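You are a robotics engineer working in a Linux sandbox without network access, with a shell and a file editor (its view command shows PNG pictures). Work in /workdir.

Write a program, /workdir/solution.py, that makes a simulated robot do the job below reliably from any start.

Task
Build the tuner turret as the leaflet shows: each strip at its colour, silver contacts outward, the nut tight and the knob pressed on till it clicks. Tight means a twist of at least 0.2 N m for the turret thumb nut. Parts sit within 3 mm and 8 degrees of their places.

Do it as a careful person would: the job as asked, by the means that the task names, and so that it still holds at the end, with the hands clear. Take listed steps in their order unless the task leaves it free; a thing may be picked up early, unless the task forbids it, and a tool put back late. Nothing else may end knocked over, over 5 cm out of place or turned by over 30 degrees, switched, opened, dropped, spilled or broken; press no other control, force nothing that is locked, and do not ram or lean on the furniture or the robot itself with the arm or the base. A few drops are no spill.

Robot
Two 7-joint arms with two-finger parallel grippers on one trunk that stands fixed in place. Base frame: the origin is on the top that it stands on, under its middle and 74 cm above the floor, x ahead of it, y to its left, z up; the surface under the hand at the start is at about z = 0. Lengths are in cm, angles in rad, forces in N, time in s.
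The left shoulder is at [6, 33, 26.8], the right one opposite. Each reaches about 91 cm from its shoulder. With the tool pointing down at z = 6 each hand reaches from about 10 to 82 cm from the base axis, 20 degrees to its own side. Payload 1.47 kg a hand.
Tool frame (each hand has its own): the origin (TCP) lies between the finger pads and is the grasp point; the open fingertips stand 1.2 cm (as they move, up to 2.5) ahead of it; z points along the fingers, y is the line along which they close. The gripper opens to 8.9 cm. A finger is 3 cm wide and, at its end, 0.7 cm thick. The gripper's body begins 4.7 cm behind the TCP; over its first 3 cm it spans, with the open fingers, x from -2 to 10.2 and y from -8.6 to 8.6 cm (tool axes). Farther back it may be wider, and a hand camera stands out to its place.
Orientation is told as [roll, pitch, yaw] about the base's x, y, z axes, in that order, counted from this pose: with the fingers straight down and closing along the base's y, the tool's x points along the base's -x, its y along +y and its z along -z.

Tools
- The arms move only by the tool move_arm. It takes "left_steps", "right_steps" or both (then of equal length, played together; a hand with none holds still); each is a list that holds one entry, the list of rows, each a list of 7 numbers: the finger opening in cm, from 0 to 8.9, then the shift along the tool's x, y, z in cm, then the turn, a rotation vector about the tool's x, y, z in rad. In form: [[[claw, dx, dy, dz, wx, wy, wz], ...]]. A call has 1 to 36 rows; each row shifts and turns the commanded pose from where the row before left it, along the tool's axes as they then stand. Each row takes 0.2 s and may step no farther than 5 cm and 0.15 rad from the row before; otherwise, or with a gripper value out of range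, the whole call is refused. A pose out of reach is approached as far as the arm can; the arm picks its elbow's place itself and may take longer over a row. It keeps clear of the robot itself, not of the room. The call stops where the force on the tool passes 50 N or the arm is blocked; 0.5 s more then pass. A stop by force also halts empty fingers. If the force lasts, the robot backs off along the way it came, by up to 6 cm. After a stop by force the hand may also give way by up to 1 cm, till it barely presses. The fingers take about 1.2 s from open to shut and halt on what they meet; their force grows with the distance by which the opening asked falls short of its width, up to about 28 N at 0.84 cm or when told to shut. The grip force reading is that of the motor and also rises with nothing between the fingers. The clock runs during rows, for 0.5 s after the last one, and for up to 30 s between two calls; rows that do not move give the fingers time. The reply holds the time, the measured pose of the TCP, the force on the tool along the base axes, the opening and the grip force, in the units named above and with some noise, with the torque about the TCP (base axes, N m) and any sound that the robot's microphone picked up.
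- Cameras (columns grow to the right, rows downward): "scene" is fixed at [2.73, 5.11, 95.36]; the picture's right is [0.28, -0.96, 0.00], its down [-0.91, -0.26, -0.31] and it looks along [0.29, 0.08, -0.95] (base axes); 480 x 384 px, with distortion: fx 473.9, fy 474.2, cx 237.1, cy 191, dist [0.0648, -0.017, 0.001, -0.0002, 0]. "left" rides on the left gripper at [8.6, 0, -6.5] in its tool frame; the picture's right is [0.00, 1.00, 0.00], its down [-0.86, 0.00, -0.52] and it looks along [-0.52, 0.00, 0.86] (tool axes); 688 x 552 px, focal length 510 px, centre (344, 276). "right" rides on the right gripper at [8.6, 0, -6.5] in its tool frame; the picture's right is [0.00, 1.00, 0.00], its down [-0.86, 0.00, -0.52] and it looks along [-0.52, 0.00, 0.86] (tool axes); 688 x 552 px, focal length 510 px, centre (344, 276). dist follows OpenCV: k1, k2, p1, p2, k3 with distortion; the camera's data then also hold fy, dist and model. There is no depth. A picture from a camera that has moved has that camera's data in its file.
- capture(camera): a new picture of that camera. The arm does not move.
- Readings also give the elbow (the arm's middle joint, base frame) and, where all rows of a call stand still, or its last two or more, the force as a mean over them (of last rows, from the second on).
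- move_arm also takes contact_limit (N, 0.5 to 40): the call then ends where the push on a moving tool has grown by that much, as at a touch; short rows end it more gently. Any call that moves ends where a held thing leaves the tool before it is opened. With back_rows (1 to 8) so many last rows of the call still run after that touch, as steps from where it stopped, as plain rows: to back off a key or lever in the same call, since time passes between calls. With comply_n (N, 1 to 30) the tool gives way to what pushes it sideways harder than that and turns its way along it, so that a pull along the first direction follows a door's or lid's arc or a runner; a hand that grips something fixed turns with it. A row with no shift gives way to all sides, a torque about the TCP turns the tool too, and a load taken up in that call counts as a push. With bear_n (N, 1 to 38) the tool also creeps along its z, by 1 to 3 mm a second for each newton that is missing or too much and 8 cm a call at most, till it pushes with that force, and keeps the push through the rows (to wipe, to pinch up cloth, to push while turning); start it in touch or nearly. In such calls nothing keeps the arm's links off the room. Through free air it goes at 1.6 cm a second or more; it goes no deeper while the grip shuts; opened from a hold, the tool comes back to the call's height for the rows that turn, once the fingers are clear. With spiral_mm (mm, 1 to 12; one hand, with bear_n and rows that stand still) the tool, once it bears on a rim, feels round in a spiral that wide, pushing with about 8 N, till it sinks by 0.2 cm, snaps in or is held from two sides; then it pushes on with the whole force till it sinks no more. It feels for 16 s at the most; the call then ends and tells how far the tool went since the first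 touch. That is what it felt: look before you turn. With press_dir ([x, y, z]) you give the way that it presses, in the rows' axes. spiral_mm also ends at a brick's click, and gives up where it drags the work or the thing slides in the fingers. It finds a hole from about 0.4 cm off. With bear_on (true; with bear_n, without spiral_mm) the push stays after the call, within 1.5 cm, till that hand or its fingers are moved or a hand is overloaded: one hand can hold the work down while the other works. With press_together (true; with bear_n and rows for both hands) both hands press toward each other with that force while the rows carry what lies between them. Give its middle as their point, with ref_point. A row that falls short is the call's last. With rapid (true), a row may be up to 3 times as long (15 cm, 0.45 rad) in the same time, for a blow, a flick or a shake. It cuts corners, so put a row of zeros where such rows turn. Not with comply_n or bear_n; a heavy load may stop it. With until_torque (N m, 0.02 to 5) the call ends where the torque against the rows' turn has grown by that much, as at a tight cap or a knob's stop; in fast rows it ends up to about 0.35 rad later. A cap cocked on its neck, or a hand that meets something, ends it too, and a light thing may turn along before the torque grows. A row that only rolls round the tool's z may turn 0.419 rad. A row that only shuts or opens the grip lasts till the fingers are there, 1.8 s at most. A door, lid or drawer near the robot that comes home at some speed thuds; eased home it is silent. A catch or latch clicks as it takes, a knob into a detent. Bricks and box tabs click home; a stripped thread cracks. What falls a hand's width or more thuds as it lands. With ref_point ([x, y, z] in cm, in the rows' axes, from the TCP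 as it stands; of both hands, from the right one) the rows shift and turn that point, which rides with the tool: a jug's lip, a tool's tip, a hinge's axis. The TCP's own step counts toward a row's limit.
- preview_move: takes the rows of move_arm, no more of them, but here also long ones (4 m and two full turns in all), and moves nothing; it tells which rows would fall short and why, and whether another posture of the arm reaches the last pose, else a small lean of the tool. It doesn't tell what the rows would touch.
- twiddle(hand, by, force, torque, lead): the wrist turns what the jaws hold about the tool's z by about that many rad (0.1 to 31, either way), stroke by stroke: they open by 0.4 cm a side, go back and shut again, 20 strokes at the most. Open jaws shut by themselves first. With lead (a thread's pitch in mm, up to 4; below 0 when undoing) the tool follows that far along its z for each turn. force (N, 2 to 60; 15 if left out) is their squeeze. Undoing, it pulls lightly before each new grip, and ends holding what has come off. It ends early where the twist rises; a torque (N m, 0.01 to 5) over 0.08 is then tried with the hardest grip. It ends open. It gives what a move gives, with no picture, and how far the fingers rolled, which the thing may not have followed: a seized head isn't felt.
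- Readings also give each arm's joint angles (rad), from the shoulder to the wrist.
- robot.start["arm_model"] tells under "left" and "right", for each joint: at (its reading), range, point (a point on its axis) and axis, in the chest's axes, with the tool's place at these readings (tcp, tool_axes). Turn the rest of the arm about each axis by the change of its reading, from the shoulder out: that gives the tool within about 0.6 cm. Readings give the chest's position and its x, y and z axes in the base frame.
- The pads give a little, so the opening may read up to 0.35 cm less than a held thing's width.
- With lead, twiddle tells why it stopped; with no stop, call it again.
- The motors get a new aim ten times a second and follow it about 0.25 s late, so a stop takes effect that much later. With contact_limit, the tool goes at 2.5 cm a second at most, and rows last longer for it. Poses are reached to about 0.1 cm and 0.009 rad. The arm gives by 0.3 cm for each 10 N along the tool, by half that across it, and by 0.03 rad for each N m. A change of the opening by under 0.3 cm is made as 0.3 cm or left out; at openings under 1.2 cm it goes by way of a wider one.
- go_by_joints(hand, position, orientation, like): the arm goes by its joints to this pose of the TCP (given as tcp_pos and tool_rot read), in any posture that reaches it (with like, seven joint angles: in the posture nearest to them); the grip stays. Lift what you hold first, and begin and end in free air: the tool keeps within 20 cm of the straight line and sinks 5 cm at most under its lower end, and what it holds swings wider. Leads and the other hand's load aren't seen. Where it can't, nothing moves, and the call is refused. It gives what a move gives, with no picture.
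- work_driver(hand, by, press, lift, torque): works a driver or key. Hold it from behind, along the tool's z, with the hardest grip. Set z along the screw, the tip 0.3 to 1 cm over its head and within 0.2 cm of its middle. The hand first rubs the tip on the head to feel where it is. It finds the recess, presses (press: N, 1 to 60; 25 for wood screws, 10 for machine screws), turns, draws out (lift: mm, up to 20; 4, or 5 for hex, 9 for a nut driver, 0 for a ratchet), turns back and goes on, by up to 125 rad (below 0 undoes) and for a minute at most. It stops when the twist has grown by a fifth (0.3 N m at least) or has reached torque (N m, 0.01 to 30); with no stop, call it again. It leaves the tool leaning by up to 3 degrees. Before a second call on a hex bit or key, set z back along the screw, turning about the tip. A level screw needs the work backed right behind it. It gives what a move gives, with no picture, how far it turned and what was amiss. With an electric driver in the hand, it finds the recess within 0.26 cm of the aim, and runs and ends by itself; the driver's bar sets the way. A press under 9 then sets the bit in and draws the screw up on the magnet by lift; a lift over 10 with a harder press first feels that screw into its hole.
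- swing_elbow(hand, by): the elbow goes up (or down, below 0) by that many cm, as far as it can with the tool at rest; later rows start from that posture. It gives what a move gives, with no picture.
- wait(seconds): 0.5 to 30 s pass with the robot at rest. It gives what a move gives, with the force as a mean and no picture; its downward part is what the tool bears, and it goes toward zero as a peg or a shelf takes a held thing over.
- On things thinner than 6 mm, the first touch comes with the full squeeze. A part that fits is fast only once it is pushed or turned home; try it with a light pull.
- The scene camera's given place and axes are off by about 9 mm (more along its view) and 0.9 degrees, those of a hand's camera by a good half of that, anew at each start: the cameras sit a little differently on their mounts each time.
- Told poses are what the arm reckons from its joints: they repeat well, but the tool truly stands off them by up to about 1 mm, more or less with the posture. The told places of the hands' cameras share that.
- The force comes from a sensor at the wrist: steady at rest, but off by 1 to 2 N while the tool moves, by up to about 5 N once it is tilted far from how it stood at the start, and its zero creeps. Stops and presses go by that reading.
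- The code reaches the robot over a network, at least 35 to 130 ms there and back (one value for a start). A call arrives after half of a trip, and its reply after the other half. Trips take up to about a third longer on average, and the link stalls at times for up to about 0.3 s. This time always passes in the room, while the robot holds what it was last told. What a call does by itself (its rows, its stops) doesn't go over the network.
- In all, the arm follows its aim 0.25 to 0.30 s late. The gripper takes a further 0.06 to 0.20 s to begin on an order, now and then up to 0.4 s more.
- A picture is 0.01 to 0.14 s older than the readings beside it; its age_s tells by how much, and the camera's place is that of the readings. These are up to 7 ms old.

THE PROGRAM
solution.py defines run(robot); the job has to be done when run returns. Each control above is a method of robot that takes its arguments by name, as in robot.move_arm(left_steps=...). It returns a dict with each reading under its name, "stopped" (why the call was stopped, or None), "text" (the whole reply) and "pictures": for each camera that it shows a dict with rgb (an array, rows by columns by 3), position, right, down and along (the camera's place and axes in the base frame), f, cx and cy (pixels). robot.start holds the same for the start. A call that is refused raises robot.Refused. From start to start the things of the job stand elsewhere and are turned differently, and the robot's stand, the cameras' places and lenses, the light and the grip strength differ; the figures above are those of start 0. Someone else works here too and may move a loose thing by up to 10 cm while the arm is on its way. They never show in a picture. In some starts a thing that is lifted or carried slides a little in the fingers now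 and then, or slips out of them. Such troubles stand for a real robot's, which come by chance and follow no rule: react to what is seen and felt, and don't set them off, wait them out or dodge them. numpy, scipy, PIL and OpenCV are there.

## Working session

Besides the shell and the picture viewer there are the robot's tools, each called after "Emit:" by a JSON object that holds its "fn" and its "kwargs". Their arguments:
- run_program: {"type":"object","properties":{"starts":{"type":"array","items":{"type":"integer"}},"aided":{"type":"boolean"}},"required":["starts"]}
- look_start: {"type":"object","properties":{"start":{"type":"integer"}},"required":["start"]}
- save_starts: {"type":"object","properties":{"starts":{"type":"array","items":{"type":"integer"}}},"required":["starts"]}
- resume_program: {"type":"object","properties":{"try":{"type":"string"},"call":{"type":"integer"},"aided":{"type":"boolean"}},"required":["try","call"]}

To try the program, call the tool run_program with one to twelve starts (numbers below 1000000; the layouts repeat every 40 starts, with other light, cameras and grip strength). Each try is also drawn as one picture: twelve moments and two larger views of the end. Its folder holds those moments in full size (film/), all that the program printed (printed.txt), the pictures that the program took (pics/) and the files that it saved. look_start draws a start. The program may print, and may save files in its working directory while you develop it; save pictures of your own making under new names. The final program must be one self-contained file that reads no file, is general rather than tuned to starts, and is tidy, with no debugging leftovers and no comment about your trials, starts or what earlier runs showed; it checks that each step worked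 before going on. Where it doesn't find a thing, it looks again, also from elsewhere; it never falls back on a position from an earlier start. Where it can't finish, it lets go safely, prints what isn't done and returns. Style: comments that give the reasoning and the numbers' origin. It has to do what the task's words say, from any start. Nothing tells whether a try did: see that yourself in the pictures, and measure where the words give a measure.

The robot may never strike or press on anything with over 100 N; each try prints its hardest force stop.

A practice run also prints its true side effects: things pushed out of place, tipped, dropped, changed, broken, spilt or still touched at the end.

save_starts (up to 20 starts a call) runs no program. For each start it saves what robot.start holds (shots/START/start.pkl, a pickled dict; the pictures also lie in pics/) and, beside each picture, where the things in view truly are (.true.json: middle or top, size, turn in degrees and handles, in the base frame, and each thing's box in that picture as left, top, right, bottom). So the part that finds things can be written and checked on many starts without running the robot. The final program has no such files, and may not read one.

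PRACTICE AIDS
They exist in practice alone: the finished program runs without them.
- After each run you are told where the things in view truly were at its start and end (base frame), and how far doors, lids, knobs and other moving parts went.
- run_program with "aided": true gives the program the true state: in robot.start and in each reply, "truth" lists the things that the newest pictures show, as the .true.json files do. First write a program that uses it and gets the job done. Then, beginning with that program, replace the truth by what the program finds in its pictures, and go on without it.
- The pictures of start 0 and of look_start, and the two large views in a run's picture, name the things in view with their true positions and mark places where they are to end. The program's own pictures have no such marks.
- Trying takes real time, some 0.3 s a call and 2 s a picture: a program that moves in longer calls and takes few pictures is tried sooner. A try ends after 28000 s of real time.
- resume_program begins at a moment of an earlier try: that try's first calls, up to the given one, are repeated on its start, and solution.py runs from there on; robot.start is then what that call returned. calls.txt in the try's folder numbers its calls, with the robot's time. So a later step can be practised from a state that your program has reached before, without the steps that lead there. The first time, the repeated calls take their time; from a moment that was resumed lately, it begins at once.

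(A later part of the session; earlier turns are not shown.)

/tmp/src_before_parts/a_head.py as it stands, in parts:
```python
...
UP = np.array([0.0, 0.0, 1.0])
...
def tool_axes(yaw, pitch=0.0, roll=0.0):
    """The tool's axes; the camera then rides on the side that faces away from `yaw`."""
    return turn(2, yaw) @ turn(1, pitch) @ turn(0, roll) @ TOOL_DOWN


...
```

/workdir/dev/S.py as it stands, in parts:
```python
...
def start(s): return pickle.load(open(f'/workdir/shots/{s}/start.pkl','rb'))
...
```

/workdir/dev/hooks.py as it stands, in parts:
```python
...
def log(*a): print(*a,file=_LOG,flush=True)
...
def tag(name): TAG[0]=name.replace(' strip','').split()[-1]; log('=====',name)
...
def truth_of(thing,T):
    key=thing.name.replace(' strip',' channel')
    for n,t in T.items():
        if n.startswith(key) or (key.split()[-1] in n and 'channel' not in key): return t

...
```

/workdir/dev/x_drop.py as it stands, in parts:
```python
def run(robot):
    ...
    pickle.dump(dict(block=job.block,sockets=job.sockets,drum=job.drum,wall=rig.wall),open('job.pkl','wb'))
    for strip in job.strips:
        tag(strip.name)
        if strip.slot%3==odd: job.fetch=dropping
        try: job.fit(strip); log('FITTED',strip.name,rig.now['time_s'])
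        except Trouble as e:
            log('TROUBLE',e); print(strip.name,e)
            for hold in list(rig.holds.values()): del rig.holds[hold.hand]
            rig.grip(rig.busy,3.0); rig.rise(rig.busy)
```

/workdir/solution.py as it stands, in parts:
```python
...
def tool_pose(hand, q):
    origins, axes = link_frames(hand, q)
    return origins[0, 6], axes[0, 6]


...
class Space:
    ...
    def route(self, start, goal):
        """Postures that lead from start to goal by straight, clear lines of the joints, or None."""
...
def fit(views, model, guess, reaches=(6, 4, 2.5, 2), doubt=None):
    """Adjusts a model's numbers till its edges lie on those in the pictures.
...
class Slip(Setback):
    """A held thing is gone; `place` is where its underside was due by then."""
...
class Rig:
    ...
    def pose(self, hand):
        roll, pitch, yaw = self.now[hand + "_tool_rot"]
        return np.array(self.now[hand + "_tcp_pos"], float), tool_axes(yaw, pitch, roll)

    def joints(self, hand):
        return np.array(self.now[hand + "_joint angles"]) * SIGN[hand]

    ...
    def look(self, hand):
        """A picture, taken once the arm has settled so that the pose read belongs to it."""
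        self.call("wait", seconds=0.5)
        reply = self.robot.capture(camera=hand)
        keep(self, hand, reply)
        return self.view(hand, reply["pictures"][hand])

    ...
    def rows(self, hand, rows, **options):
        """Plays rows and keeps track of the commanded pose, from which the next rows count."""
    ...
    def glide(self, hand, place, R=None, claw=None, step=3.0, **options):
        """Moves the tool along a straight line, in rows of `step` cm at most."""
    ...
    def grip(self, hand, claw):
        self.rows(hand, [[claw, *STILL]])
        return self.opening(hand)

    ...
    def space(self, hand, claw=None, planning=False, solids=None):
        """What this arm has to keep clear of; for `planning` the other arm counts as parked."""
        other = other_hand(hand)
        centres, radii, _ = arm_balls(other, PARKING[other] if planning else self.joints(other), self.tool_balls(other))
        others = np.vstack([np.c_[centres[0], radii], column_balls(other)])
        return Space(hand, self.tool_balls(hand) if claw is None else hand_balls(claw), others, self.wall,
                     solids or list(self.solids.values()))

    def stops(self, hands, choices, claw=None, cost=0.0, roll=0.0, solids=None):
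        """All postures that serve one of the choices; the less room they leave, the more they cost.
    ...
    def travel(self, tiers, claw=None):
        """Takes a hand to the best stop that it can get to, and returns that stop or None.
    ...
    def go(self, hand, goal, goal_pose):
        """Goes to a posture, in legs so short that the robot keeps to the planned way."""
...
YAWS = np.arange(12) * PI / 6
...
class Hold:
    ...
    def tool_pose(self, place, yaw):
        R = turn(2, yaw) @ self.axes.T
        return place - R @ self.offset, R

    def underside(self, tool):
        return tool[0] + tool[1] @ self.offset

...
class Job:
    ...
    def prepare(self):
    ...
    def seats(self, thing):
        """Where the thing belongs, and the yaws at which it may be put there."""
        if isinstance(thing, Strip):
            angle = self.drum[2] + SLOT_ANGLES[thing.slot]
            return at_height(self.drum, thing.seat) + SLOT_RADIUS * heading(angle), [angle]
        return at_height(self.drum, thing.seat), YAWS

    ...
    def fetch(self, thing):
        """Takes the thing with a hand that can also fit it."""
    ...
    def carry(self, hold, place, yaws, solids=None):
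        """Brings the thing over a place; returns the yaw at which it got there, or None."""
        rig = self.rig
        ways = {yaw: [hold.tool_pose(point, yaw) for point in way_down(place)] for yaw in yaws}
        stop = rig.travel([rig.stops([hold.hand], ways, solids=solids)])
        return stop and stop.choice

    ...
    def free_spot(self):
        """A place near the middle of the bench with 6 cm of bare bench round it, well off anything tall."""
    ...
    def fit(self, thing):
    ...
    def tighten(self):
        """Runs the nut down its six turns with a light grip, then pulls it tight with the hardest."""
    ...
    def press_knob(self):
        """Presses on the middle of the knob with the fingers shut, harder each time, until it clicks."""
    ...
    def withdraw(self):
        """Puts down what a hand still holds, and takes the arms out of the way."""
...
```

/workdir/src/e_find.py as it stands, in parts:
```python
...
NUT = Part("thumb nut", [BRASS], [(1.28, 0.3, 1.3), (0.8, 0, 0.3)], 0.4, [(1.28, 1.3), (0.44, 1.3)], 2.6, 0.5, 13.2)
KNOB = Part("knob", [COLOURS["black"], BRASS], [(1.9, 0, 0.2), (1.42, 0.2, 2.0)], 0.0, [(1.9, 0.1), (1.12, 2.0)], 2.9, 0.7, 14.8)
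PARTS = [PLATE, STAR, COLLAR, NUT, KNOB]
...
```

```bash
cd /workdir && cat src/e_more.py
```

```text
# ---------------------------------------------------------------------------------------------
# A thing that has slipped out of the fingers may lie or lean anywhere, or have fallen into a hole.
# ---------------------------------------------------------------------------------------------

# What it may lie on: the bench, the block's top and its side, and the drum's base.
GROUNDS = np.array([(100, 118, 99), (165, 128, 86), (70, 57, 34), (185, 177, 155)])
LAMPS = np.array([1.05, 1.0, 0.93])
SHADE, GLARE = np.array(list(product(np.geomspace(0.3, 1.2, 7), (0, 10, 22, 36, 54, 78)))).T[..., None]
CLOUD = np.random.default_rng(0).uniform(-1, 1, (500, 3))
SHAFT = 0.25                # a strip's shaft has its middle this far ahead of the head's

# `pose` is x, y and z of the middle, then yaw and tilt; `side` counts quarter turns about the thing's own axis.
Sighting = namedtuple("Sighting", "score pose side hole")
Hole = namedtuple("Hole", "place yaw rim")
# A point that the fingers can take, the direction they close in, the width there, and how far down the thing they may go.
Grip = namedtuple("Grip", "point across width floor", defaults=[-np.inf])


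def box_edges(low, high):
    corners = [np.where(corner, high, low) for corner in product((0, 1), repeat=3)]
    return joined(*(line(a, b, int(norm(b - a) / 0.4)) for a, b in product(corners, corners) if (a != b).sum() == 1 == (a < b).sum()))


class StripShape:
    """A strip about its middle."""

    # Head, neck, board, foot and coil, each from its low to its high corner; all but the coil have the strip's colour.
    boxes = np.array([[(-0.6, -0.6, 2.0), (0.6, 0.6, 3.4)], [(-0.1, -0.6, 1.4), (0.6, 0.6, 2.0)],
                      [(0.3, -0.6, -2.6), (0.6, 0.6, 1.4)], [(-0.1, -0.57, -3.38), (0.55, 0.57, -2.6)],
                      [(-0.05, -0.21, -2.6), (0.3, 0.21, 1.4)]])
    core = np.array([(0, 0, 2.7), (SHAFT, 0, 0), (SHAFT, 0, -2.4)])
    # For each side, the tilts and heights of the middle with which it rests on a flat. With its contacts up, its foot droops.
    rests = [((0.0, 3.4), (1.5, 0.41) if side == 2 else (PI / 2, 0.6)) for side in range(4)]
    # By the head, the middle or the foot, or end to end.
    grips = [Grip(point, np.eye(3)[axis], width) for point, axis, width in (
        ((0, 0, 2.7), 1, 1.2), ((0, 0, 2.7), 0, 1.2), ((0.2, 0, -0.4), 1, 1.2), ((0.3, 0, -0.4), 0, 0.7),
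        ((0.2, 0, -2.9), 1, 1.15), ((0.25, 0, -2.9), 0, 0.7), ((0.2, 0, 0), 2, 6.8))]
    leans, skews = np.radians([0, 7, -7, 15, -15, 30, -30, 45, -45]), (0, 0.35, -0.35)

    def __init__(self, strip):
        self.colours = [COLOURS[STRIPS[strip.slot]]]
        self.rivals = [rgb for rgb in COLOURS.values() if rgb not in self.colours]
        self.lines = joined(*(box_edges(*box) for box in self.boxes[:4]),
                            *(line((0.1, y, -2.6), (0.1, y, 1.4), 12) for y in (-0.22, 0.22)),
                            *(placed(circle(0.12, 0, 4), [0.66, 0, z], turn(1, PI / 2)) for z in np.linspace(-2.25, 0.65, 6)))

    def edges(self, sight):
        return self.lines

    def entries(self, points, sight, shrink):
        """How far behind each point the line of sight enters each piece."""
        ends = (self.boxes + [[shrink], [-shrink]] - points[:, None, None]) / (sight + 1e-9)
        enter, leave = ends.min(2).max(-1), ends.max(2).min(-1)
        return np.where(enter < leave, enter, np.inf)

    @staticmethod
    def guesses(heads, agreed, solids):
        """Yields the poses and sides of the likeliest sticks that start at one of these patches of the colour."""
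        heads = (heads[:80, None] + np.outer([-0.4, 0, 0.4], UP)).reshape(-1, 3)
        angles = np.array([(yaw, tilt) for tilt in np.arange(12) * PI / 18
                           for yaw in np.linspace(0, 2 * PI, int(60 * np.sin(tilt)) + 1, endpoint=False)])
        ways = (turn(2, angles[:, 0]) @ turn(1, angles[:, 1]))[:, :, 2]
        sticks = heads[:, None, None] - ways[:, None] * np.linspace(0, 5.6, 10)[:, None]
        scores = (agreed(sticks, 0.1, 0.15) * (clearance(sticks, solids) > 0.15)).mean(-1)
        middles = heads[:, None] - 2.7 * ways
        for _ in range(8):
            i, j = np.unravel_index(scores.argmax(), scores.shape)
            yaw, tilt = angles[j]
            yield from product((np.r_[middles[i, j], yaw, tilt], np.r_[middles[i, j], yaw + PI, PI - tilt]), range(4))
            scores[norm(middles - middles[i, j]) < 1.2] = 0


class PartShape:
    """A round part about its middle."""

    core, rivals = np.zeros((1, 3)), []
    leans, skews = np.radians([0, 15, -15, 30, -30, -34, 45, 55, 60, 65]), (0,)

    def __init__(self, part):
        half = part.height / 2
        self.colours, self.body = part.colours, np.array(part.body) - [0, half, half]
        rims = {(part.radius, z) for z in part.body[0][1:]} | {*part.circles, (0.43, 0)}
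        self.rims = joined(*(circle(radius, z - half, 24) for radius, z in sorted(rims)))
        # On its side the knob rests on its skirt and its top's edge; the discs don't stay on edge.
        side = (1.73, 1.62) if part is KNOB else (PI / 2, part.radius)
        self.rests = [[(0.0, half), side, (PI, half)]]
        self.grips = [Grip((0, 0, (low + high) / 2), heading(yaw), 2 * radius, max(self.body[:k, 2], default=-np.inf) + 0.1)
                      for k, (radius, low, high) in enumerate(self.body) for yaw in np.arange(6) * PI / 6]
        if part is STAR:                    # the pads meet the tips of its teeth
            self.grips[:6] = [grip._replace(width=4.3) for grip in self.grips[:6]]

    def edges(self, sight):
        """Its rims, and the flanks that stand out against the ground along this line of sight."""
        aside = np.cross(UP, sight) / (norm(sight[:2]) + 1e-9)
        return joined(self.rims, *(line(side * radius * aside + low * UP, side * radius * aside + high * UP,
                                        int(10 * (high - low) * norm(sight[:2]) / norm(sight) / radius))
                                   for radius, low, high in self.body for side in (1, -1)))

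    def entries(self, points, sight, shrink):
        """How far behind each point the line of sight enters each piece."""
        radius, low, high = (self.body + [-shrink, shrink, -shrink]).T
        square = sight[:2] @ sight[:2] + 1e-9
        nearest = -points[:, :2] @ sight[:2, None] / square
        inside = radius ** 2 - norm(points[:, :2] + nearest * sight[:2])[:, None] ** 2
        chord, ends = np.sqrt(np.maximum(inside, 0) / square), (np.array([low, high])[:, None] - points[:, 2:]) / (sight[2] + 1e-9)
        enter, leave = np.maximum(nearest - chord, ends.min(0)), np.minimum(nearest + chord, ends.max(0))
        return np.where(enter < leave, enter, np.inf)

    def guesses(self, patches, agreed, solids):
        """Yields the ways in which it may rest at the best patches of its colour on the bench, and at the best elsewhere."""
        levels = flat_under(patches, solids)
        low = (levels == 0) & (patches[:, 2] < 3)
        for group in (np.c_[patches, levels][low], np.c_[patches, levels][~low]):
            for _ in range(6):
                for (*patch, level), (tilt, height) in product(group[:1], self.rests[0]):
                    middle = at_height(patch, level + height) if patch[2] < level + 3 else patch
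                    yield from ((np.r_[middle, yaw, tilt], 0) for yaw in np.arange(8 if 0 < tilt < PI else 1) * PI / 4)
                group = group[norm(group - group[:1]) > 1.5]


def shape_of(thing):
    return StripShape(thing) if isinstance(thing, Strip) else PartShape(thing)


def stray_axes(poses, side):
    return turn(2, poses[..., 3]) @ turn(1, poses[..., 4]) @ turn(2, side * PI / 2)


def clearance(points, solids):
    return np.min([points[..., 2]] + [solid.distance(points) for solid in solids], 0)


def flat_under(points, solids):
    """The height of the bench, or of the low solid on it, under these points."""
    return np.max([solid.top * (solid.distance(points * [1, 1, 0]) < 0) for solid in solids if solid.top <= BLOCK_TOP], 0)


def likeness(view, shape):
    """For each pixel, the chance that it shows one of the shape's colours, in some shade and glare, and no other."""
    def traits(rgb):
        return np.concatenate([hue(rgb) / 0.05, np.log(rgb.mean(-1, keepdims=True) + 20) / 0.15], -1).astype(np.float32)

    def misfit(rgb, gloss):
        looks = traits(SHADE * rgb + gloss * GLARE * LAMPS)
        rarity = ((np.log(SHADE / 0.8) / 0.6) ** 2 + (GLARE / 50) ** 2)[:, 0].astype(np.float32)
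        return (norm(looks) ** 2 + rarity - 2 * seen @ looks.T).min(-1) + norm(seen) ** 2

    seen = traits(view.image)
    own = np.min([misfit(rgb * LAMPS, 1.0) for rgb in shape.colours], 0)
    rivals = np.min([misfit(ground, 0.4) for ground in GROUNDS] + [misfit(rgb * LAMPS, 1.0) + 3 for rgb in shape.rivals], 0)
    chance = expit((np.minimum(rivals, 14) - own) / 2) * (view.fingers == 0)
    chance[[0, -1]] = chance[:, [0, -1]] = 0
    return chance.astype(np.float32)


def find_stray(views, thing, near, reach, solids, holes):
    """The best Sighting within `reach` of `near`, or in one of the holes. Below 1.3 it is none."""
    shape, rng = shape_of(thing), np.random.default_rng(0)
    chances, cloud = [likeness(view, shape) for view in views], CLOUD * (np.array([thing.radius, thing.radius, thing.height / 2]) + 0.55)

    screens = [solid for solid in solids if solid.radius > 4 and solid.distance(near) < reach + 12]

    def agreed(points, blur, spread):
        """How much all views show patches of the colour at these points that are no wider than the thing."""
        values = []
        for view, chance in zip(views, chances):
            cm = view.focal / norm(view.camera()[0] - near)
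            grown, wide = (np.ones((2 * int(r * cm) + 1,) * 2, np.uint8) for r in (spread, thing.radius + 0.3 + blur + spread))
            chance = cv2.dilate(cv2.GaussianBlur(chance, (0, 0), blur * cm), grown)
            values.append(view.sample(view.pixels(points), np.sqrt(cv2.morphologyEx(chance, cv2.MORPH_TOPHAT, wide))))
        return 0.6 * np.mean(values, 0) + 0.4 * np.min(values, 0)

    def fits(poses, side, edge_weight, rim=-np.inf):
        """How well the colour (up to 1) and the edges (up to their weight) above the height `rim` fit in each view, at nearly equal poses."""
        mean, turned, scores = poses.mean(0), stray_axes(poses, side).swapaxes(1, 2), []
        R = stray_axes(mean, side)
        probes = cloud[mean[2] + cloud @ R[2] > rim]
        for view, chance in zip(views, chances):
            sight = mean[:3] - view.camera()[0]
            if rim < 0 and (clearance(mean[:3] - np.linspace(0.05, 0.35, 12)[:, None] * sight, screens) < -0.2).any():
                scores.append(np.full(len(poses), 0.35 * (1 + edge_weight)))    # out of sight, which speaks neither for nor against
                continue
            enter = shape.entries(probes, sight @ R, 0.0)
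            coloured = np.isfinite(enter.min(1)) & (enter.argmin(1) < 4)
            weights = (coloured - coloured.mean()) / (coloured.var() + 1e-3) / len(probes)
            scores.append(view.sample(view.pixels(probes @ turned + poses[:, None, :3]), chance) @ weights)
            if edge_weight:
                points, tangents = shape.edges(sight @ R)
                free = (shape.entries(points, sight @ R, 0.04).min(1) > 0) & (mean[2] + points @ R[2] > rim)
                pixels, normals = edge_pixels(view, points[free] @ turned + poses[:, None, :3], tangents[free] @ turned)
                slope = norm(view.sample(pixels + normals) - view.sample(pixels - normals))
                scores[-1] += edge_weight * (view.shows(pixels) * slope / (slope + 15)).mean(1)
        return np.array(scores)

    def rate(poses, side, hole, edge_weight):
        """Poses that nearly rest on a flat are made to do so. They count more, as do those in a hole; those
        inside a solid or where the fingers found nothing count less."""
        if hole:
            return fits(poses, side, edge_weight, hole.rim + 0.3) + 0.1
        level, resting = flat_under(poses[:, :3], solids), False
        for tilt, height in shape.rests[side]:
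            close = (np.abs(poses[:, 4] - tilt) < 0.12) & (np.abs(poses[:, 2] - level - height) < 0.35)
            poses[close, 2], poses[close, 4] = level[close] + height, tilt
            resting = resting | close
        core = shape.core @ stray_axes(poses, side).swapaxes(1, 2) + poses[:, None, :3]
        sunk = np.clip(0.25 - clearance(core, solids), 0, 0.25).sum(1)
        missed = sum(norm(poses[:, :3] - miss) < 1 for miss in thing.misses)
        return fits(poses, side, edge_weight) + 0.1 * resting - sunk - 0.2 * missed

    def improved(sighting, spread, edge_weight):
        _, pose, side, hole = sighting
        freedom = [0.3, 0.3, 0, 0, 0] if hole else [1, 1, 1.5, 0.3 / max(abs(np.sin(pose[4])), 0.15), 0.4]
        poses = pose + spread * rng.normal(size=(120, 5)) * freedom
        best = poses[np.argsort(-rate(poses, side, hole, edge_weight).mean(0))[:6]].mean(0, keepdims=True)
        return Sighting(rate(best, side, hole, edge_weight).mean(), best[0], side, hole)

    def distinct(sightings):
        marks = [np.r_[s.pose[:3], stray_axes(s.pose, s.side)[:, 2], s.side, bool(s.hole)] for s in sightings]
        return [s for k, s in enumerate(sightings) if all(norm(marks[k] - mark) > 0.25 for mark in marks[:k])]

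    cells = grid(reach, 0.3)[:, :, None] + at_height(near, 0) + np.arange(0.3, max(solid.top for solid in solids if solid.top < 16) + 1, 0.3)[:, None] * UP
    patches = agreed(cells, thing.radius / 2, 0.0)
    peaks = (patches == maximum_filter(patches, 3)) & (patches > 0.1)
    patches = cells[peaks][np.argsort(-patches[peaks])]
    patches = patches[clearance(patches, solids) > 0.2]
    tries = [Sighting(0, pose, side, None) for pose, side in (shape.guesses(patches, agreed, solids) if len(patches) else ())]
    tries += [Sighting(0, np.r_[hole.place + thing.height / 2 * UP, hole.yaw, 0], 0, hole) for hole in holes]
    # The colour draws a pose in from afar, and the edges make it exact.
    for spread, edge_weight, kept in ((0.35, 0, 32), (0.25, 0, 20), (0.18, 0.5, 12), (0.14, 1, 8), (0.1, 1.5, 6),
                                      (0.07, 2, 4), (0.05, 2, 4), (0.03, 2, 4)):
        tries = distinct(sorted((improved(sighting, spread, edge_weight) for sighting in tries), key=lambda s: -s.score))[:kept]
    log("stray tries", [(round(float(s.score), 2), s.side, s.pose.round(2).tolist(), bool(s.hole)) for s in tries[:3]])
    return tries[0]


# How far a grip's point may lie off the pads' middle line and behind their tips, and the share of a strip's head that they then miss.
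BITES = np.array(list(product(np.linspace(-1.5, 1.5, 11), [0], (0.8, 0.55, 0.42, 0.33, 0.24, 0.15))))
BITE_LACKS = 1 - np.minimum((2.2 - np.abs(BITES[:, 0])) / 1.6, 1) * (BITES[:, 2] + 0.6) / 1.4 + 0.02 * np.abs(BITES[:, 0])


def finger_points(opening):
    """Points all over both fingers' pads and their backing, in the tool's frame."""
    one = np.array(list(product(np.linspace(-1.5, 1.5, 5), (0, 0.7), range(5))) + list(product((-0.9, 0, 0.9), (1.4,), range(1, 5))))
    one = one * [1, 1, -1] + [0, opening / 2, reach_of_tips(opening)]
    return np.vstack([one, one * [1, -1, 1]])


def stray_grips(shape, middle, R, solids):
    """Yields the tool poses in which the fingers get round a thing, each with the number of its grip, what
    its bite lacks, and by how much the pads are out of true with the thing."""
    solids = [solid for solid in solids if solid.distance(middle) < 12]
    for (number, grip), sign, lean, skew in product(enumerate(shape.grips), (1, -1), shape.leans, shape.skews):
        y = sign * R @ grip.across
        if abs(y[2]) > 0.6 or (skew and grip.across[2]):
            continue
        z = (y * y[2] - UP) / np.sqrt(1 - y[2] ** 2)
        axes = rotation(skew * R[:, 2]) @ np.c_[np.cross(y, z), y, z] @ turn(1, lean)
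        places = middle + R @ grip.point + (BITES - [0, 0, reach_of_tips(grip.width)]) @ axes.T
        fingers = places[:, None] + np.vstack([finger_points(grip.width), finger_points(grip.width + 1.0)]) @ axes.T
        free = (clearance(fingers, solids) > 0.12) & ((fingers - middle) @ R[:, 2] > grip.floor)
        lacks = np.where(free.all(1), BITE_LACKS, np.inf)
        if np.isfinite(lacks.min()):
            yield (places[lacks.argmin()], axes), number, lacks.min(), abs(skew)
```

```bash
cd /workdir && cat > dev/x_pdrop.py <<'EOF'
def run(robot):
    job=Job(robot); rig=job.rig; job.prepare()
    rng=np.random.default_rng(int(abs(sum(robot.start['right_tcp_pos']))*100+job.block[0]*1000))
    rise=rig.rise; fetch=job.fetch
    def dropping(part):
        kind=rng.choice(['rise','carry','spindle','tilt'],p=[0.2,0.35,0.15,0.3])
        h=rng.uniform(6,17) if kind=='rise' else 17.6
        def part_rise(hand):
            rig.rise=rise
            rig.glide(hand,rig.aim[hand][0]+2*rig.way_up,step=1.0); rig.glide(hand,rig.aim[hand][0]+(h-2)*rig.way_up); rig.way_up=UP
        rig.rise=part_rise
        try: hold=fetch(part)
        finally: rig.rise=rise
        job.fetch=fetch
        hand=hold.hand; share=0
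        if kind=='carry':
            share=rng.uniform(0.1,1.0); go=rig.go
            def part_go(hand,goal,pose):
                way=rig.space(hand).route(rig.joints(hand),goal)
                if way is None: return False
                q=way[0]+(way[1]-way[0])*share
                return go(hand,q,tool_pose(hand,q))
            rig.go=part_go
            try: job.carry(hold,*job.seats(part))
            finally: rig.go=go
        if kind=='spindle': job.carry(hold,*job.seats(part))
        if kind=='tilt':
            spot=job.free_spot(); tilt=rng.uniform(0.7,1.3)
            for t in (tilt,tilt/2,0):
                ch={}
                for yaw in YAWS:
                    R=tool_axes(yaw,t); ch[yaw]=[(spot+21*UP-R@hold.offset,R)]
                if rig.travel([rig.stops([hand],ch)]): break
        spot=hold.underside(rig.pose(hand)); del rig.holds[hand]
        rig.rows(hand,[[part.width+1,*(rng.normal(size=2)*0.1),0,*(rng.normal(size=3)*0.02)]])
        tag('drop'+part.name.split()[-1]); log('DROP',part.name,kind,'h',round(h,1),round(share,2),spot)
        v=rig.look(hand); t=truth_of(part,TRUTH); log('LIES',t and (t['centre'],t['tilt']),'drum',job.drum)
        raise Slip(part,spot)
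    pickle.dump(dict(block=job.block,sockets=job.sockets,drum=job.drum,wall=rig.wall),open('job.pkl','wb'))
    for thing in job.strips+PARTS:
        tag(thing.name)
        job.fetch=dropping if thing in PARTS else fetch
        try:
            job.fit(thing); log('FITTED',thing.name,rig.now['time_s'])
            if thing is NUT: job.tighten()
            if thing is KNOB: job.press_knob()
            job.done.append(thing)
        except Trouble as e:
            log('TROUBLE',e); print(thing.name,e)
            for hold in list(rig.holds.values()): del rig.holds[hold.hand]
            rig.grip(rig.busy,5.0); rig.rise(rig.busy)
        rig.shunned.clear()
    job.withdraw()
EOF
python - <<'EOF'
s=open('/workdir/dev/x_drop.py').read()
s=s.replace("""            rig.grip(rig.busy,3.0); rig.rise(rig.busy)""","""            rig.grip(rig.busy,3.0); rig.rise(rig.busy)
        job.done.append(strip); rig.shunned.clear()""")
open('/workdir/dev/x_drop.py','w').write(s)
EOF
python dev/build.py dev/hooks.py dev/x_pdrop.py && python -c "import ast;ast.parse(open('solution.py').read())"; cat src/a_head.py; sed -n 1,140p src/e_find.py
```

```text
from collections import namedtuple
from functools import cached_property
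from itertools import chain, islice, product

import cv2
import numpy as np
from scipy.ndimage import maximum_filter
from scipy.optimize import least_squares, linear_sum_assignment
from scipy.spatial.transform import Rotation
from scipy.special import expit

PI = np.pi
UP = np.array([0.0, 0.0, 1.0])
HANDS = ("left", "right")


def other_hand(hand):
    return HANDS[1 - HANDS.index(hand)]


def turn(axis, angle):
    """Rotation matrices about base axis 0, 1 or 2, for one angle or an array of them."""
    angle = np.asarray(angle, float)
    i, j = (axis + 1) % 3, (axis + 2) % 3
    R = np.zeros(angle.shape + (3, 3))
    R[..., axis, axis] = 1
    R[..., i, i] = R[..., j, j] = np.cos(angle)
    R[..., j, i] = np.sin(angle)
    R[..., i, j] = -np.sin(angle)
    return R


def rotation(vector):
    return cv2.Rodrigues(np.asarray(vector, float))[0]


def rotation_vector(R):
    return Rotation.from_matrix(R).as_rotvec()


def wrap(angle, period=2 * PI):
    return (angle + period / 2) % period - period / 2


def heading(angle):
    return np.array([np.cos(angle), np.sin(angle), 0.0])


def at_height(place, z):
    return np.array([place[0], place[1], z], float)


def norm(v):
    return np.linalg.norm(v, axis=-1)


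TOOL_DOWN = np.diag([-1.0, 1.0, -1.0])      # the tool's axes at roll = pitch = yaw = 0


def tool_axes(yaw, pitch=0.0, roll=0.0):
    """The tool's axes; the camera then rides on the side that faces away from `yaw`."""
    return turn(2, yaw) @ turn(1, pitch) @ turn(0, roll) @ TOOL_DOWN


def tool_angles(R):
    return Rotation.from_matrix(R @ TOOL_DOWN).as_euler("xyz")
# ---------------------------------------------------------------------------------------------
# The things of the job and how they are found. Sizes were measured in close pictures.
# ---------------------------------------------------------------------------------------------

# Channels 2 to 13, as they follow each other clockwise round the drum.
COLOURS = {"red": (190, 45, 45), "orange": (225, 120, 35), "yellow": (225, 195, 45), "green": (45, 140, 65),
           "blue": (40, 85, 190), "purple": (115, 55, 165), "grey": (135, 140, 145), "white": (230, 230, 225),
           "brown": (105, 65, 40), "black": (30, 30, 32), "pink": (230, 130, 175), "teal": (35, 160, 160)}
STRIPS = list(COLOURS)
SLOT_ANGLES = -np.arange(12) * PI / 6       # from the red slot, whose direction is the drum's yaw
DOTS, PATCHES = (2.2, 7.88), (5.6, 1.35)    # radius and height of the drum's two rings of colours
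DRUM_TOP, SPINDLE_TOP = 7.85, 16.2
DRUM_BODY = [(4.55, 1.5, 7.6), (0.75, 7.9, 9.7), (0.48, 7.9, 16.3)]
_SECTOR = joined(circle(0.41, DOTS[1], 12, DOTS[0]), rectangle(PATCHES[0], 0, PATCHES[1], 0.805, 1.005, 3),
                 rectangle(3.51, 0, DRUM_TOP, 0.44, 0.64, 2))
DRUM_EDGES = joined(*(placed(_SECTOR, 0, R) for R in turn(2, SLOT_ANGLES)))

# The part of the bench that the arms can work on, as a map with squares of MAP_STEP.
MAP_STEP = 0.2
MAP = grid(64, MAP_STEP)[90:485] + [30, 18, 0]


def hue(rgb):
    """Two numbers for a colour's hue and strength; glare, which adds white, hardly turns them."""
    rgb = np.asarray(rgb, np.float32)
    red, green, blue = rgb[..., 0], rgb[..., 1], rgb[..., 2]
    return np.stack([red - green, 0.58 * (red + green) - 1.15 * blue], -1) / (rgb.mean(-1, keepdims=True) + 40)


def ring_scores(view, area, ring, yaws):
    """How well a ring of the twelve colours fits at each yaw and each square of a map."""
    radius, z = ring
    pixels = view.pixels(area + z * UP)
    seen = cv2.blur(hue(view.sample(pixels)) * view.shows(pixels)[..., None], (3, 3))
    power = (seen ** 2).sum(-1)
    wanted = hue(list(COLOURS.values()))
    wanted = (wanted - wanted.mean(0)) / np.linalg.norm(wanted - wanted.mean(0))
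    step, scores = area[1, 0, 0] - area[0, 0, 0], []
    for yaw in yaws:
        match, total = 0, 0.1
        for colour, angle in zip(wanted, yaw + SLOT_ANGLES):
            shift = tuple(-np.round(radius * heading(angle)[:2] / step).astype(int))
            match, total = match + np.roll(seen @ colour, shift, (0, 1)), total + np.roll(power, shift, (0, 1))
        scores.append(np.maximum(match / np.sqrt(total), 0))
    return np.array(scores, np.float32)


def find_drum(views):
    """The drum's rough place and yaw, or None. Both rings have to agree: the leaflet shows one, too."""
    yaws, total = np.arange(36) * PI / 18, 0
    for view in views:
        dots, patches = (np.array([cv2.dilate(s, np.ones((7, 7))) for s in ring_scores(view, MAP, ring, yaws)])
                         for ring in (DOTS, PATCHES))
        total = total + (dots * patches) ** 2
    total = np.array([cv2.blur(s, (7, 7)) for s in total])
    k, i, j = np.unravel_index(total.argmax(), total.shape)
    log("drum score", total.max())
    return np.r_[MAP[i, j, :2], yaws[k]] if total.max() > 0.12 else None


def drum_model(drum, view, cover=()):
    centre = at_height(drum, 0)
    points, tangents = placed(DRUM_EDGES, centre, turn(2, drum[2]))
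    return points, tangents, ~hidden(points, view.camera()[0], centre, DRUM_BODY + list(cover))


def calibrate(views, drum):
    """Finds how a hand's camera sits, and the drum's exact pose, from views all round the drum."""
    lens, doubt = views[0].lens, np.array([2, 2, 0.2, 0.5, 0.5, 0.5, 0.01, 0.01, 0.01])
    area, sightings = grid(9, 0.1) + at_height(drum, 0), []
    for view in views:
        for ring in (DOTS, PATCHES):
            scores = cv2.GaussianBlur(ring_scores(view, area, ring, [drum[2]])[0], (0, 0), 2)[65:-65, 65:-65]
            if scores.max() > 0.55:
                peak = scores > scores.max() - 0.05
                sightings.append((view, ring[1], view.pixels(area[65:-65, 65:-65][peak].mean(0) + ring[1] * UP)))

    def centre_misses(numbers):
        lens.mount = numbers[3:]
        misses = [(view.pixels(at_height(numbers, z)) - pixel) / 2 for view, z, pixel in sightings]
        return np.concatenate(misses + [(numbers - np.r_[drum, np.zeros(6)]) / doubt])

    def model(numbers, view):
        lens.mount = numbers[3:]
        return drum_model(numbers, view)

    numbers = least_squares(centre_misses, np.r_[drum, np.zeros(6)], loss="soft_l1").x
    log("coarse calibration", len(sightings), numbers)
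    # The centres say little of the yaw; the edges do, once it is within about two degrees.
    numbers[2] = max(drum[2] + np.arange(-8, 9) * 0.02, key=lambda yaw: sum(
        sweep(view, *model(np.r_[numbers[:2], yaw, numbers[3:]], view)[:2], np.zeros((1, 3)))[0] for view in views))
    numbers, support = fit(views, model, numbers, (8, 6, 4, 2.5, 2), doubt)
    lens.mount = numbers[3:]
    log("calibration", numbers.round(3).tolist(), support)
    return numbers[:3], support


def sight_drum(view, drum):
    """The drum's x and y as this one view shows them; they differ from `drum` by the arm's own error."""
    points, tangents, free = drum_model(drum, view)
    shifts = grid(0.25, 0.05).reshape(-1, 3)
    guess = drum[:2] + shifts[sweep(view, points[free], tangents[free], shifts).argmax(), :2]
    place, support = fit([view], lambda xy, v: drum_model(np.r_[xy, drum[2]], v), guess, (2.5, 2))
    log("drum seen", (place - drum[:2]).round(3), round(support, 2))
    return place if support > 0.25 else drum[:2]


def bench_map(views):
    """Which squares of the map some view shows as bare bench, and which as paper."""
    bare = paper = False
    for view in views:
        pixels = view.pixels(MAP)
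        shown, colour = view.shows(pixels), view.sample(pixels)
        bare = bare | (shown & (view.sample(pixels, view.bench) > 0.5))
        paper = paper | (shown & (colour.min(-1) > 75) & (norm(hue(colour)) < 0.2))
    bare = cv2.medianBlur(bare.astype(np.uint8), 3) > 0
    return bare, paper & ~bare


def map_values(image, points):
    index = np.round((points[..., :2] - MAP[0, 0, :2]) / MAP_STEP).astype(int)
    return image[np.clip(index[..., 0], 0, image.shape[0] - 1), np.clip(index[..., 1], 0, image.shape[1] - 1)]


class Litter:
    """As a solid: all the small things on the bench, and whatever may lie where it wasn't seen to be bare."""

    gap = 0.0

    def __init__(self, views):
        self.room = cv2.distanceTransform(bench_map(views)[0].astype(np.uint8), cv2.DIST_L2, 5) * MAP_STEP

    def distance(self, points):
        return np.hypot(map_values(self.room, points), np.maximum(points[..., 2] - 3.0, 0))


LEAFLET_TOP = 30.0          # they are 26.5 cm tall


def find_leaflets(bare, paper):
```

Emit:
{"fn": "run_program", "kwargs": {"starts": [112,113,114,115,116,117,118,119], "aided": true}}

```text
start 112: the program ran to its end; ended at 1870 s after 1163 calls; force stops 0; side effects: none; picture: runs/039_start112/film.png
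truly, at the start (base frame, cm): red channel strip middle [31.1, 22.5, 3.9], turned -66.0 degrees; orange channel strip middle [21.6, 31.4, 3.9], turned -66.0 degrees; yellow channel strip middle [27.8, 29.8, 3.9], turned -66.0 degrees; green channel strip middle [34.0, 28.2, 3.9], turned -66.0 degrees; blue channel strip middle [26.5, 20.5, 3.9], turned -66.0 degrees; purple channel strip middle [30.7, 35.5, 3.9], turned -66.0 degrees; grey channel strip middle [23.2, 27.8, 3.9], turned -66.0 degrees; white channel strip middle [29.5, 26.2, 3.9], turned -66.0 degrees; brown channel strip middle [35.7, 24.6, 3.9], turned -66.0 degrees; black channel strip middle [26.2, 33.5, 3.9], turned -66.0 degrees; pink channel strip middle [32.4, 31.9, 3.9], turned -66.0 degrees; teal channel strip middle [24.9, 24.1, 3.9], turned -66.0 degrees; retaining plate middle [27.6, -7.7, 0.7], turned 162.0 degrees; detent star middle [9.0, 1.5, 0.6], turned 124.0 degrees; nylon collar middle [8.2, -7.5, 0.5], turned 122.0 degrees; turret thumb nut middle [19.8, -3.3, 0.7], turned 38.0 degrees
truly, at the end (base frame, cm): red channel strip middle [23.7, 8.0, 6.2], turned -89.0 degrees; orange channel strip middle [24.2, 9.7, 6.2], turned -120.0 degrees; yellow channel strip middle [25.4, 10.9, 6.2], turned -150.0 degrees; green channel strip middle [27.0, 11.3, 6.2], turned 178.0 degrees; blue channel strip middle [28.7, 10.8, 6.2], turned 150.0 degrees; purple channel strip middle [29.8, 9.6, 6.2], turned 120.0 degrees; grey channel strip middle [30.3, 8.0, 6.2], turned 90.0 degrees; white channel strip middle [29.8, 6.3, 6.2], turned 60.0 degrees; brown channel strip middle [28.7, 5.1, 6.2], turned 29.0 degrees; black channel strip middle [27.0, 4.7, 6.2], turned 0.0 degrees;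 pink channel strip middle [25.3, 5.1, 6.2], turned -30.0 degrees; teal channel strip middle [24.2, 6.4, 6.2], turned -60.0 degrees; retaining plate middle [27.0, 8.0, 10.4], turned -29.0 degrees; detent star middle [27.0, 8.0, 11.6], turned 87.0 degrees; nylon collar middle [27.0, 8.0, 12.7], turned -70.0 degrees; turret thumb nut middle [27.0, 8.0, 13.9], turned 65.0 degrees
detent star the fingers can't get at the detent star

start 113: the program ran to its end; ended at 2490 s after 1602 calls; force stops 0; side effects: none; picture: runs/039_start113/film.png
truly, at the start (base frame, cm): red channel strip middle [18.2, 48.0, 3.9], turned -109.0 degrees; orange channel strip middle [17.4, 61.0, 3.9], turned -109.0 degrees; yellow channel strip middle [20.8, 55.6, 3.9], turned -109.0 degrees; green channel strip middle [24.2, 50.1, 3.9], turned -109.0 degrees; blue channel strip middle [13.4, 49.7, 3.9], turned -109.0 degrees; purple channel strip middle [26.8, 57.7, 3.9], turned -109.0 degrees; grey channel strip middle [16.1, 57.2, 3.9], turned -109.0 degrees; white channel strip middle [19.5, 51.8, 3.9], turned -109.0 degrees; brown channel strip middle [22.9, 46.4, 3.9], turned -109.0 degrees; black channel strip middle [22.1, 59.3, 3.9], turned -109.0 degrees; pink channel strip middle [25.5, 53.9, 3.9], turned -109.0 degrees; teal channel strip middle [14.8, 53.4, 3.9], turned -109.0 degrees; retaining plate middle [34.8, 34.0, 0.7], turned 90.0 degrees; detent star middle [19.9, 16.8, 0.6], turned -95.0 degrees; turret thumb nut middle [13.9, 14.6, 0.7], turned 73.0 degrees; channel knob middle [27.3, 9.6, 1.0], turned -18.0 degrees
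truly, at the end (base frame, cm): red channel strip middle [18.7, 32.8, 6.2], turned -90.0 degrees; orange channel strip middle [19.2, 34.5, 6.2], turned -120.0 degrees; yellow channel strip middle [20.4, 35.7, 6.2], turned -150.0 degrees; green channel strip middle [22.0, 36.1, 6.2], turned -180.0 degrees; grey channel strip middle [25.3, 32.8, 6.2], turned 90.0 degrees; white channel strip middle [24.9, 31.3, 6.2], turned 60.0 degrees; brown channel strip middle [23.6, 30.1, 6.2], turned 30.0 degrees; black channel strip middle [22.0, 29.6, 6.2], turned 0.0 degrees; pink channel strip middle [20.4, 30.0, 6.2], turned -30.0 degrees; teal channel strip middle [19.2, 31.3, 6.2], turned -62.0 degrees; retaining plate middle [22.0, 32.9, 10.4], turned 100.0 degrees; detent star middle [33.5, 2.4, 0.6], turned -160.0 degrees; turret thumb nut middle [22.0, 32.9, 13.9], turned 159.0 degrees; channel knob middle [22.0, 32.9, 15.8], turned 39.0 degrees
detent star the detent star wasn't found
nylon collar the nylon collar can't be stood up

start 114: the program ran to its end; ended at 4071 s after 2789 calls; force stops 1, the hardest at 55 N; side effects: none; picture: runs/039_start114/film.png
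truly, at the start (base frame, cm): red channel strip middle [29.4, 24.0, 3.9], turned -94.0 degrees; orange channel strip middle [25.2, 36.3, 3.9], turned -94.0 degrees; yellow channel strip middle [29.9, 31.9, 3.9], turned -94.0 degrees; green channel strip middle [34.6, 27.6, 3.9], turned -94.0 degrees; blue channel strip middle [24.4, 24.3, 3.9], turned -94.0 degrees; purple channel strip middle [35.2, 35.6, 3.9], turned -94.0 degrees; grey channel strip middle [24.9, 32.3, 3.9], turned -94.0 degrees; white channel strip middle [29.6, 28.0, 3.9], turned -94.0 degrees; brown channel strip middle [34.4, 23.6, 3.9], turned -94.0 degrees; black channel strip middle [30.2, 35.9, 3.9], turned -94.0 degrees; pink channel strip middle [34.9, 31.6, 3.9], turned -94.0 degrees; teal channel strip middle [24.6, 28.3, 3.9], turned -94.0 degrees; retaining plate middle [28.8, -11.3, 0.7], turned -168.0 degrees; detent star middle [31.7, -19.5, 0.6], turned 4.0 degrees; nylon collar middle [39.5, -8.7, 0.5], turned -48.0 degrees; turret thumb nut middle [13.3, 4.8, 0.7], turned 64.0 degrees
truly, at the end (base frame, cm): red channel strip middle [27.0, 0.2, 6.4], turned -127.0 degrees; orange channel strip middle [28.3, 1.2, 6.4], turned -157.0 degrees; yellow channel strip middle [30.0, 1.4, 6.5], turned 173.0 degrees; green channel strip middle [31.6, 0.8, 6.7], turned 143.0 degrees; blue channel strip middle [32.6, -0.5, 6.8], turned 113.0 degrees; purple channel strip middle [32.8, -2.2, 6.9], turned 83.0 degrees; grey channel strip middle [32.2, -3.8, 6.9], turned 53.0 degrees; white channel strip middle [30.9, -4.8, 6.9], turned 23.0 degrees; brown channel strip middle [29.2, -5.0, 6.8], turned -7.0 degrees; black channel strip middle [27.6, -4.4, 6.7], turned -37.0 degrees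; pink channel strip middle [26.6, -3.1, 6.5], turned -66.0 degrees; teal channel strip middle [26.3, -1.4, 6.4], turned -97.0 degrees; retaining plate middle [34.6, 10.6, 0.7], turned 180.0 degrees; detent star middle [35.5, -6.9, 0.6], turned 43.0 degrees; nylon collar middle [43.8, 12.9, 0.5], turned -88.0 degrees; turret thumb nut middle [34.6, -4.1, 3.6], turned -136.0 degrees
detent star the detent star wasn't found
nylon collar the fingers can't get at the nylon collar
thumb nut the thumb nut isn't where it was
knob the knob isn't where it was

start 115: the program ran to its end; ended at 1491 s after 967 calls; force stops 0; side effects: none; picture: runs/039_start115/film.png
truly, at the start (base frame, cm): red channel strip middle [18.0, 42.8, 3.9], turned -87.0 degrees; orange channel strip middle [12.4, 54.5, 3.9], turned -87.0 degrees; yellow channel strip middle [17.6, 50.8, 3.9], turned -87.0 degrees; green channel strip middle [22.7, 47.0, 3.9], turned -87.0 degrees; blue channel strip middle [13.0, 42.6, 3.9], turned -87.0 degrees; purple channel strip middle [22.3, 55.0, 3.9], turned -87.0 degrees; grey channel strip middle [12.6, 50.5, 3.9], turned -87.0 degrees; white channel strip middle [17.8, 46.8, 3.9], turned -87.0 degrees; brown channel strip middle [22.9, 43.1, 3.9], turned -87.0 degrees; black channel strip middle [17.3, 54.8, 3.9], turned -87.0 degrees; pink channel strip middle [22.5, 51.0, 3.9], turned -87.0 degrees; teal channel strip middle [12.8, 46.5, 3.9], turned -87.0 degrees; retaining plate middle [34.2, 44.6, 0.7], turned -1.0 degrees; detent star middle [40.6, 33.7, 0.6], turned -136.0 degrees; nylon collar middle [19.5, 16.1, 0.5], turned -46.0 degrees; turret thumb nut middle [18.3, 7.9, 0.7], turned -143.0 degrees
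truly, at the end (base frame, cm): red channel strip middle [23.7, 28.0, 6.2], turned -92.0 degrees; orange channel strip middle [24.1, 29.6, 6.2], turned -121.0 degrees; yellow channel strip middle [25.4, 30.9, 6.2], turned -150.0 degrees; green channel strip middle [27.0, 31.3, 6.2], turned -178.0 degrees; blue channel strip middle [28.7, 30.8, 6.2], turned 150.0 degrees; purple channel strip middle [29.8, 29.6, 6.2], turned 121.0 degrees; grey channel strip middle [30.4, 28.0, 6.2], turned 90.0 degrees; white channel strip middle [29.8, 26.3, 6.2], turned 59.0 degrees; teal channel strip middle [24.1, 26.4, 6.2], turned -59.0 degrees; retaining plate middle [27.0, 28.0, 10.4], turned -22.0 degrees; detent star middle [27.0, 28.0, 11.6], turned 178.0 degrees; nylon collar middle [27.0, 28.0, 12.7], turned -73.0 degrees; turret thumb nut middle [27.0, 28.0, 13.9], turned -117.0 degrees; channel knob middle [27.0, 28.0, 15.8], turned -14.0 degrees

start 116: the program ran to its end; ended at 1839 s after 1121 calls; force stops 0; side effects: none; picture: runs/039_start116/film.png
truly, at the start (base frame, cm): red channel strip middle [25.4, 22.8, 3.9], turned -97.0 degrees; orange channel strip middle [21.9, 35.3, 3.9], turned -97.0 degrees; yellow channel strip middle [26.4, 30.8, 3.9], turned -97.0 degrees; green channel strip middle [30.8, 26.2, 3.9], turned -97.0 degrees; blue channel strip middle [20.4, 23.4, 3.9], turned -97.0 degrees; purple channel strip middle [31.8, 34.1, 3.9], turned -97.0 degrees; grey channel strip middle [21.4, 31.4, 3.9], turned -97.0 degrees; white channel strip middle [25.9, 26.8, 3.9], turned -97.0 degrees; brown channel strip middle [30.3, 22.2, 3.9], turned -97.0 degrees; black channel strip middle [26.8, 34.7, 3.9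], turned -97.0 degrees; pink channel strip middle [31.3, 30.2, 3.9], turned -97.0 degrees; teal channel strip middle [20.9, 27.4, 3.9], turned -97.0 degrees; retaining plate middle [39.6, 15.7, 0.7], turned 122.0 degrees; detent star middle [41.9, -8.8, 0.6], turned -6.0 degrees; nylon collar middle [32.7, -9.7, 0.5], turned 85.0 degrees; turret thumb nut middle [11.8, -8.6, 0.7], turned 177.0 degrees
truly, at the end (base frame, cm): red channel strip middle [23.7, 8.0, 6.2], turned -90.0 degrees; orange channel strip middle [24.1, 9.7, 6.2], turned -121.0 degrees; yellow channel strip middle [25.4, 10.8, 6.2], turned -148.0 degrees; green channel strip middle [27.0, 11.3, 6.2], turned 180.0 degrees; blue channel strip middle [28.6, 10.9, 6.2], turned 150.0 degrees; purple channel strip middle [29.8, 9.7, 6.2], turned 118.0 degrees; white channel strip middle [29.9, 6.3, 6.2], turned 60.0 degrees; brown channel strip middle [28.7, 5.1, 6.2], turned 30.0 degrees; black channel strip middle [27.0, 4.7, 6.2], turned -1.0 degrees; pink channel strip middle [25.4, 5.1, 6.2], turned -29.0 degrees; teal channel strip middle [24.1, 6.3, 6.2], turned -61.0 degrees; retaining plate middle [27.0, 7.9, 10.4], turned -52.0 degrees; detent star middle [27.0, 8.0, 11.6], turned 29.0 degrees; nylon collar middle [27.0, 8.0, 12.7], turned -142.0 degrees; turret thumb nut middle [27.0, 8.0, 13.9], turned 124.0 degrees; channel knob middle [27.0, 8.0, 15.8], turned 93.0 degrees

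start 117: the program ran to its end; ended at 1539 s after 1007 calls; force stops 0; side effects: none; picture: runs/039_start117/film.png
truly, at the start (base frame, cm): red channel strip middle [15.9, 45.2, 3.9], turned -84.0 degrees; orange channel strip middle [9.6, 56.5, 3.9], turned -84.0 degrees; yellow channel strip middle [15.0, 53.1, 3.9], turned -84.0 degrees; green channel strip middle [20.4, 49.7, 3.9], turned -84.0 degrees; blue channel strip middle [11.0, 44.6, 3.9], turned -84.0 degrees; purple channel strip middle [19.5, 57.7, 3.9], turned -84.0 degrees; grey channel strip middle [10.1, 52.6, 3.9], turned -84.0 degrees; white channel strip middle [15.5, 49.2, 3.9], turned -84.0 degrees; brown channel strip middle [20.9, 45.8, 3.9], turned -84.0 degrees; black channel strip middle [14.6, 57.1, 3.9], turned -84.0 degrees; pink channel strip middle [20.0, 53.7, 3.9], turned -84.0 degrees; teal channel strip middle [10.5, 48.6, 3.9], turned -84.0 degrees; retaining plate middle [22.4, 19.4, 0.7], turned -98.0 degrees; detent star middle [35.2, 25.6, 0.6], turned 160.0 degrees; turret thumb nut middle [5.8, 19.4, 0.7], turned 48.0 degrees; channel knob middle [31.9, 16.4, 1.0], turned 87.0 degrees
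truly, at the end (base frame, cm): red channel strip middle [18.8, 33.0, 6.2], turned -90.0 degrees; orange channel strip middle [19.2, 34.7, 6.2], turned -120.0 degrees; yellow channel strip middle [20.3, 35.9, 6.2], turned -150.0 degrees; grey channel strip middle [25.3, 33.0, 6.2], turned 87.0 degrees; white channel strip middle [24.8, 31.4, 6.2], turned 60.0 degrees; brown channel strip middle [23.6, 30.1, 6.2], turned 31.0 degrees; black channel strip middle [22.0, 29.6, 6.2], turned 0.0 degrees; pink channel strip middle [20.4, 30.1, 6.2], turned -31.0 degrees; teal channel strip middle [19.2, 31.4, 6.2], turned -60.0 degrees; retaining plate middle [22.0, 33.0, 10.4], turned -26.0 degrees; detent star middle [22.0, 33.0, 11.6], turned 29.0 degrees; nylon collar middle [22.0, 33.0, 12.7], turned -18.0 degrees; turret thumb nut middle [22.0, 33.0, 13.9], turned 46.0 degrees; channel knob middle [22.0, 33.0, 15.8], turned 143.0 degrees

start 118: the program ran to its end; ended at 1717 s after 1100 calls; force stops 0; side effects: none; picture: runs/039_start118/film.png
truly, at the start (base frame, cm): red channel strip middle [27.3, 39.1, 3.9], turned -60.0 degrees; orange channel strip middle [17.0, 47.0, 3.9], turned -60.0 degrees; yellow channel strip middle [23.3, 46.0, 3.9], turned -60.0 degrees; green channel strip middle [29.7, 45.1, 3.9], turned -60.0 degrees; blue channel strip middle [23.0, 36.6, 3.9], turned -60.0 degrees; purple channel strip middle [25.6, 52.0, 3.9], turned -60.0 degrees; grey channel strip middle [19.0, 43.5, 3.9], turned -60.0 degrees; white channel strip middle [25.3, 42.6, 3.9], turned -60.0 degrees; brown channel strip middle [31.7, 41.6, 3.9], turned -60.0 degrees; black channel strip middle [21.3, 49.5, 3.9], turned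 -60.0 degrees; pink channel strip middle [27.7, 48.5, 3.9], turned -60.0 degrees; teal channel strip middle [21.0, 40.1, 3.9], turned -60.0 degrees; retaining plate middle [28.2, 5.9, 0.7], turned 60.0 degrees; detent star middle [36.5, 28.3, 0.6], turned 92.0 degrees; nylon collar middle [31.7, 15.3, 0.5], turned 142.0 degrees; turret leaflet middle [54.3, 14.8, 13.3], turned -101.0 degrees
truly, at the end (base frame, cm): red channel strip middle [18.7, 23.0, 6.2], turned -88.0 degrees; orange channel strip middle [19.2, 24.7, 6.2], turned -120.0 degrees; yellow channel strip middle [20.4, 25.9, 6.2], turned -149.0 degrees; green channel strip middle [22.0, 26.3, 6.2], turned -179.0 degrees; blue channel strip middle [23.7, 25.8, 6.2], turned 151.0 degrees; white channel strip middle [24.9, 21.4, 6.2], turned 60.0 degrees; brown channel strip middle [23.6, 20.2, 6.2], turned 29.0 degrees; black channel strip middle [22.0, 19.7, 6.2], turned 0.0 degrees; pink channel strip middle [20.3, 20.2, 6.2], turned -29.0 degrees; teal channel strip middle [19.1, 21.3, 6.2], turned -60.0 degrees; retaining plate middle [22.0, 23.0, 10.4], turned -53.0 degrees; detent star middle [22.0, 23.0, 11.6], turned -91.0 degrees; nylon collar middle [22.0, 23.0, 12.7], turned 147.0 degrees; channel knob middle [22.0, 23.0, 15.8], turned -84.0 degrees

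start 119: the program ran to its end; ended at 2353 s after 1575 calls; force stops 0; side effects: none; picture: runs/039_start119/film.png
truly, at the start (base frame, cm): red channel strip middle [22.9, 19.4, 3.9], turned -92.0 degrees; yellow channel strip middle [23.2, 27.4, 3.9], turned -92.0 degrees; green channel strip middle [28.1, 23.2, 3.9], turned -92.0 degrees; blue channel strip middle [17.9, 19.6, 3.9], turned -92.0 degrees; purple channel strip middle [28.4, 31.2, 3.9], turned -92.0 degrees; grey channel strip middle [18.2, 27.6, 3.9], turned -92.0 degrees; white channel strip middle [23.1, 23.4, 3.9], turned -92.0 degrees; brown channel strip middle [27.9, 19.2, 3.9], turned -92.0 degrees; black channel strip middle [23.4, 31.4, 3.9], turned -92.0 degrees; pink channel strip middle [28.2, 27.2, 3.9], turned -92.0 degrees; teal channel strip middle [18.1, 23.6, 3.9], turned -92.0 degrees; retaining plate middle [34.8, 5.7, 0.7], turned 124.0 degrees; detent star middle [29.6, -5.1, 0.6], turned 137.0 degrees; nylon collar middle [9.2, 15.1, 0.5], turned 115.0 degrees; turret thumb nut middle [7.0, 5.0, 0.7], turned 61.0 degrees; channel knob middle [11.8, -16.6, 1.0], turned 128.0 degrees
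truly, at the end (base frame, cm): red channel strip middle [18.7, 8.0, 6.2], turned -91.0 degrees; orange channel strip middle [19.2, 9.7, 6.2], turned -121.0 degrees; yellow channel strip middle [20.4, 10.9, 6.2], turned -147.0 degrees; green channel strip middle [22.0, 11.3, 6.2], turned 177.0 degrees; blue channel strip middle [23.6, 10.8, 6.2], turned 150.0 degrees; white channel strip middle [24.9, 6.3, 6.2], turned 61.0 degrees; brown channel strip middle [23.6, 5.1, 6.2], turned 31.0 degrees; black channel strip middle [22.0, 4.7, 6.2], turned -4.0 degrees; pink channel strip middle [20.3, 5.1, 6.2], turned -29.0 degrees; teal channel strip middle [19.2, 6.4, 6.2], turned -60.0 degrees; retaining plate middle [22.0, 8.0, 10.4], turned -68.0 degrees; detent star middle [22.0, 8.0, 11.6], turned 179.0 degrees; turret thumb nut middle [22.0, 8.0, 13.9], turned 91.0 degrees
knob the knob wasn't found
```

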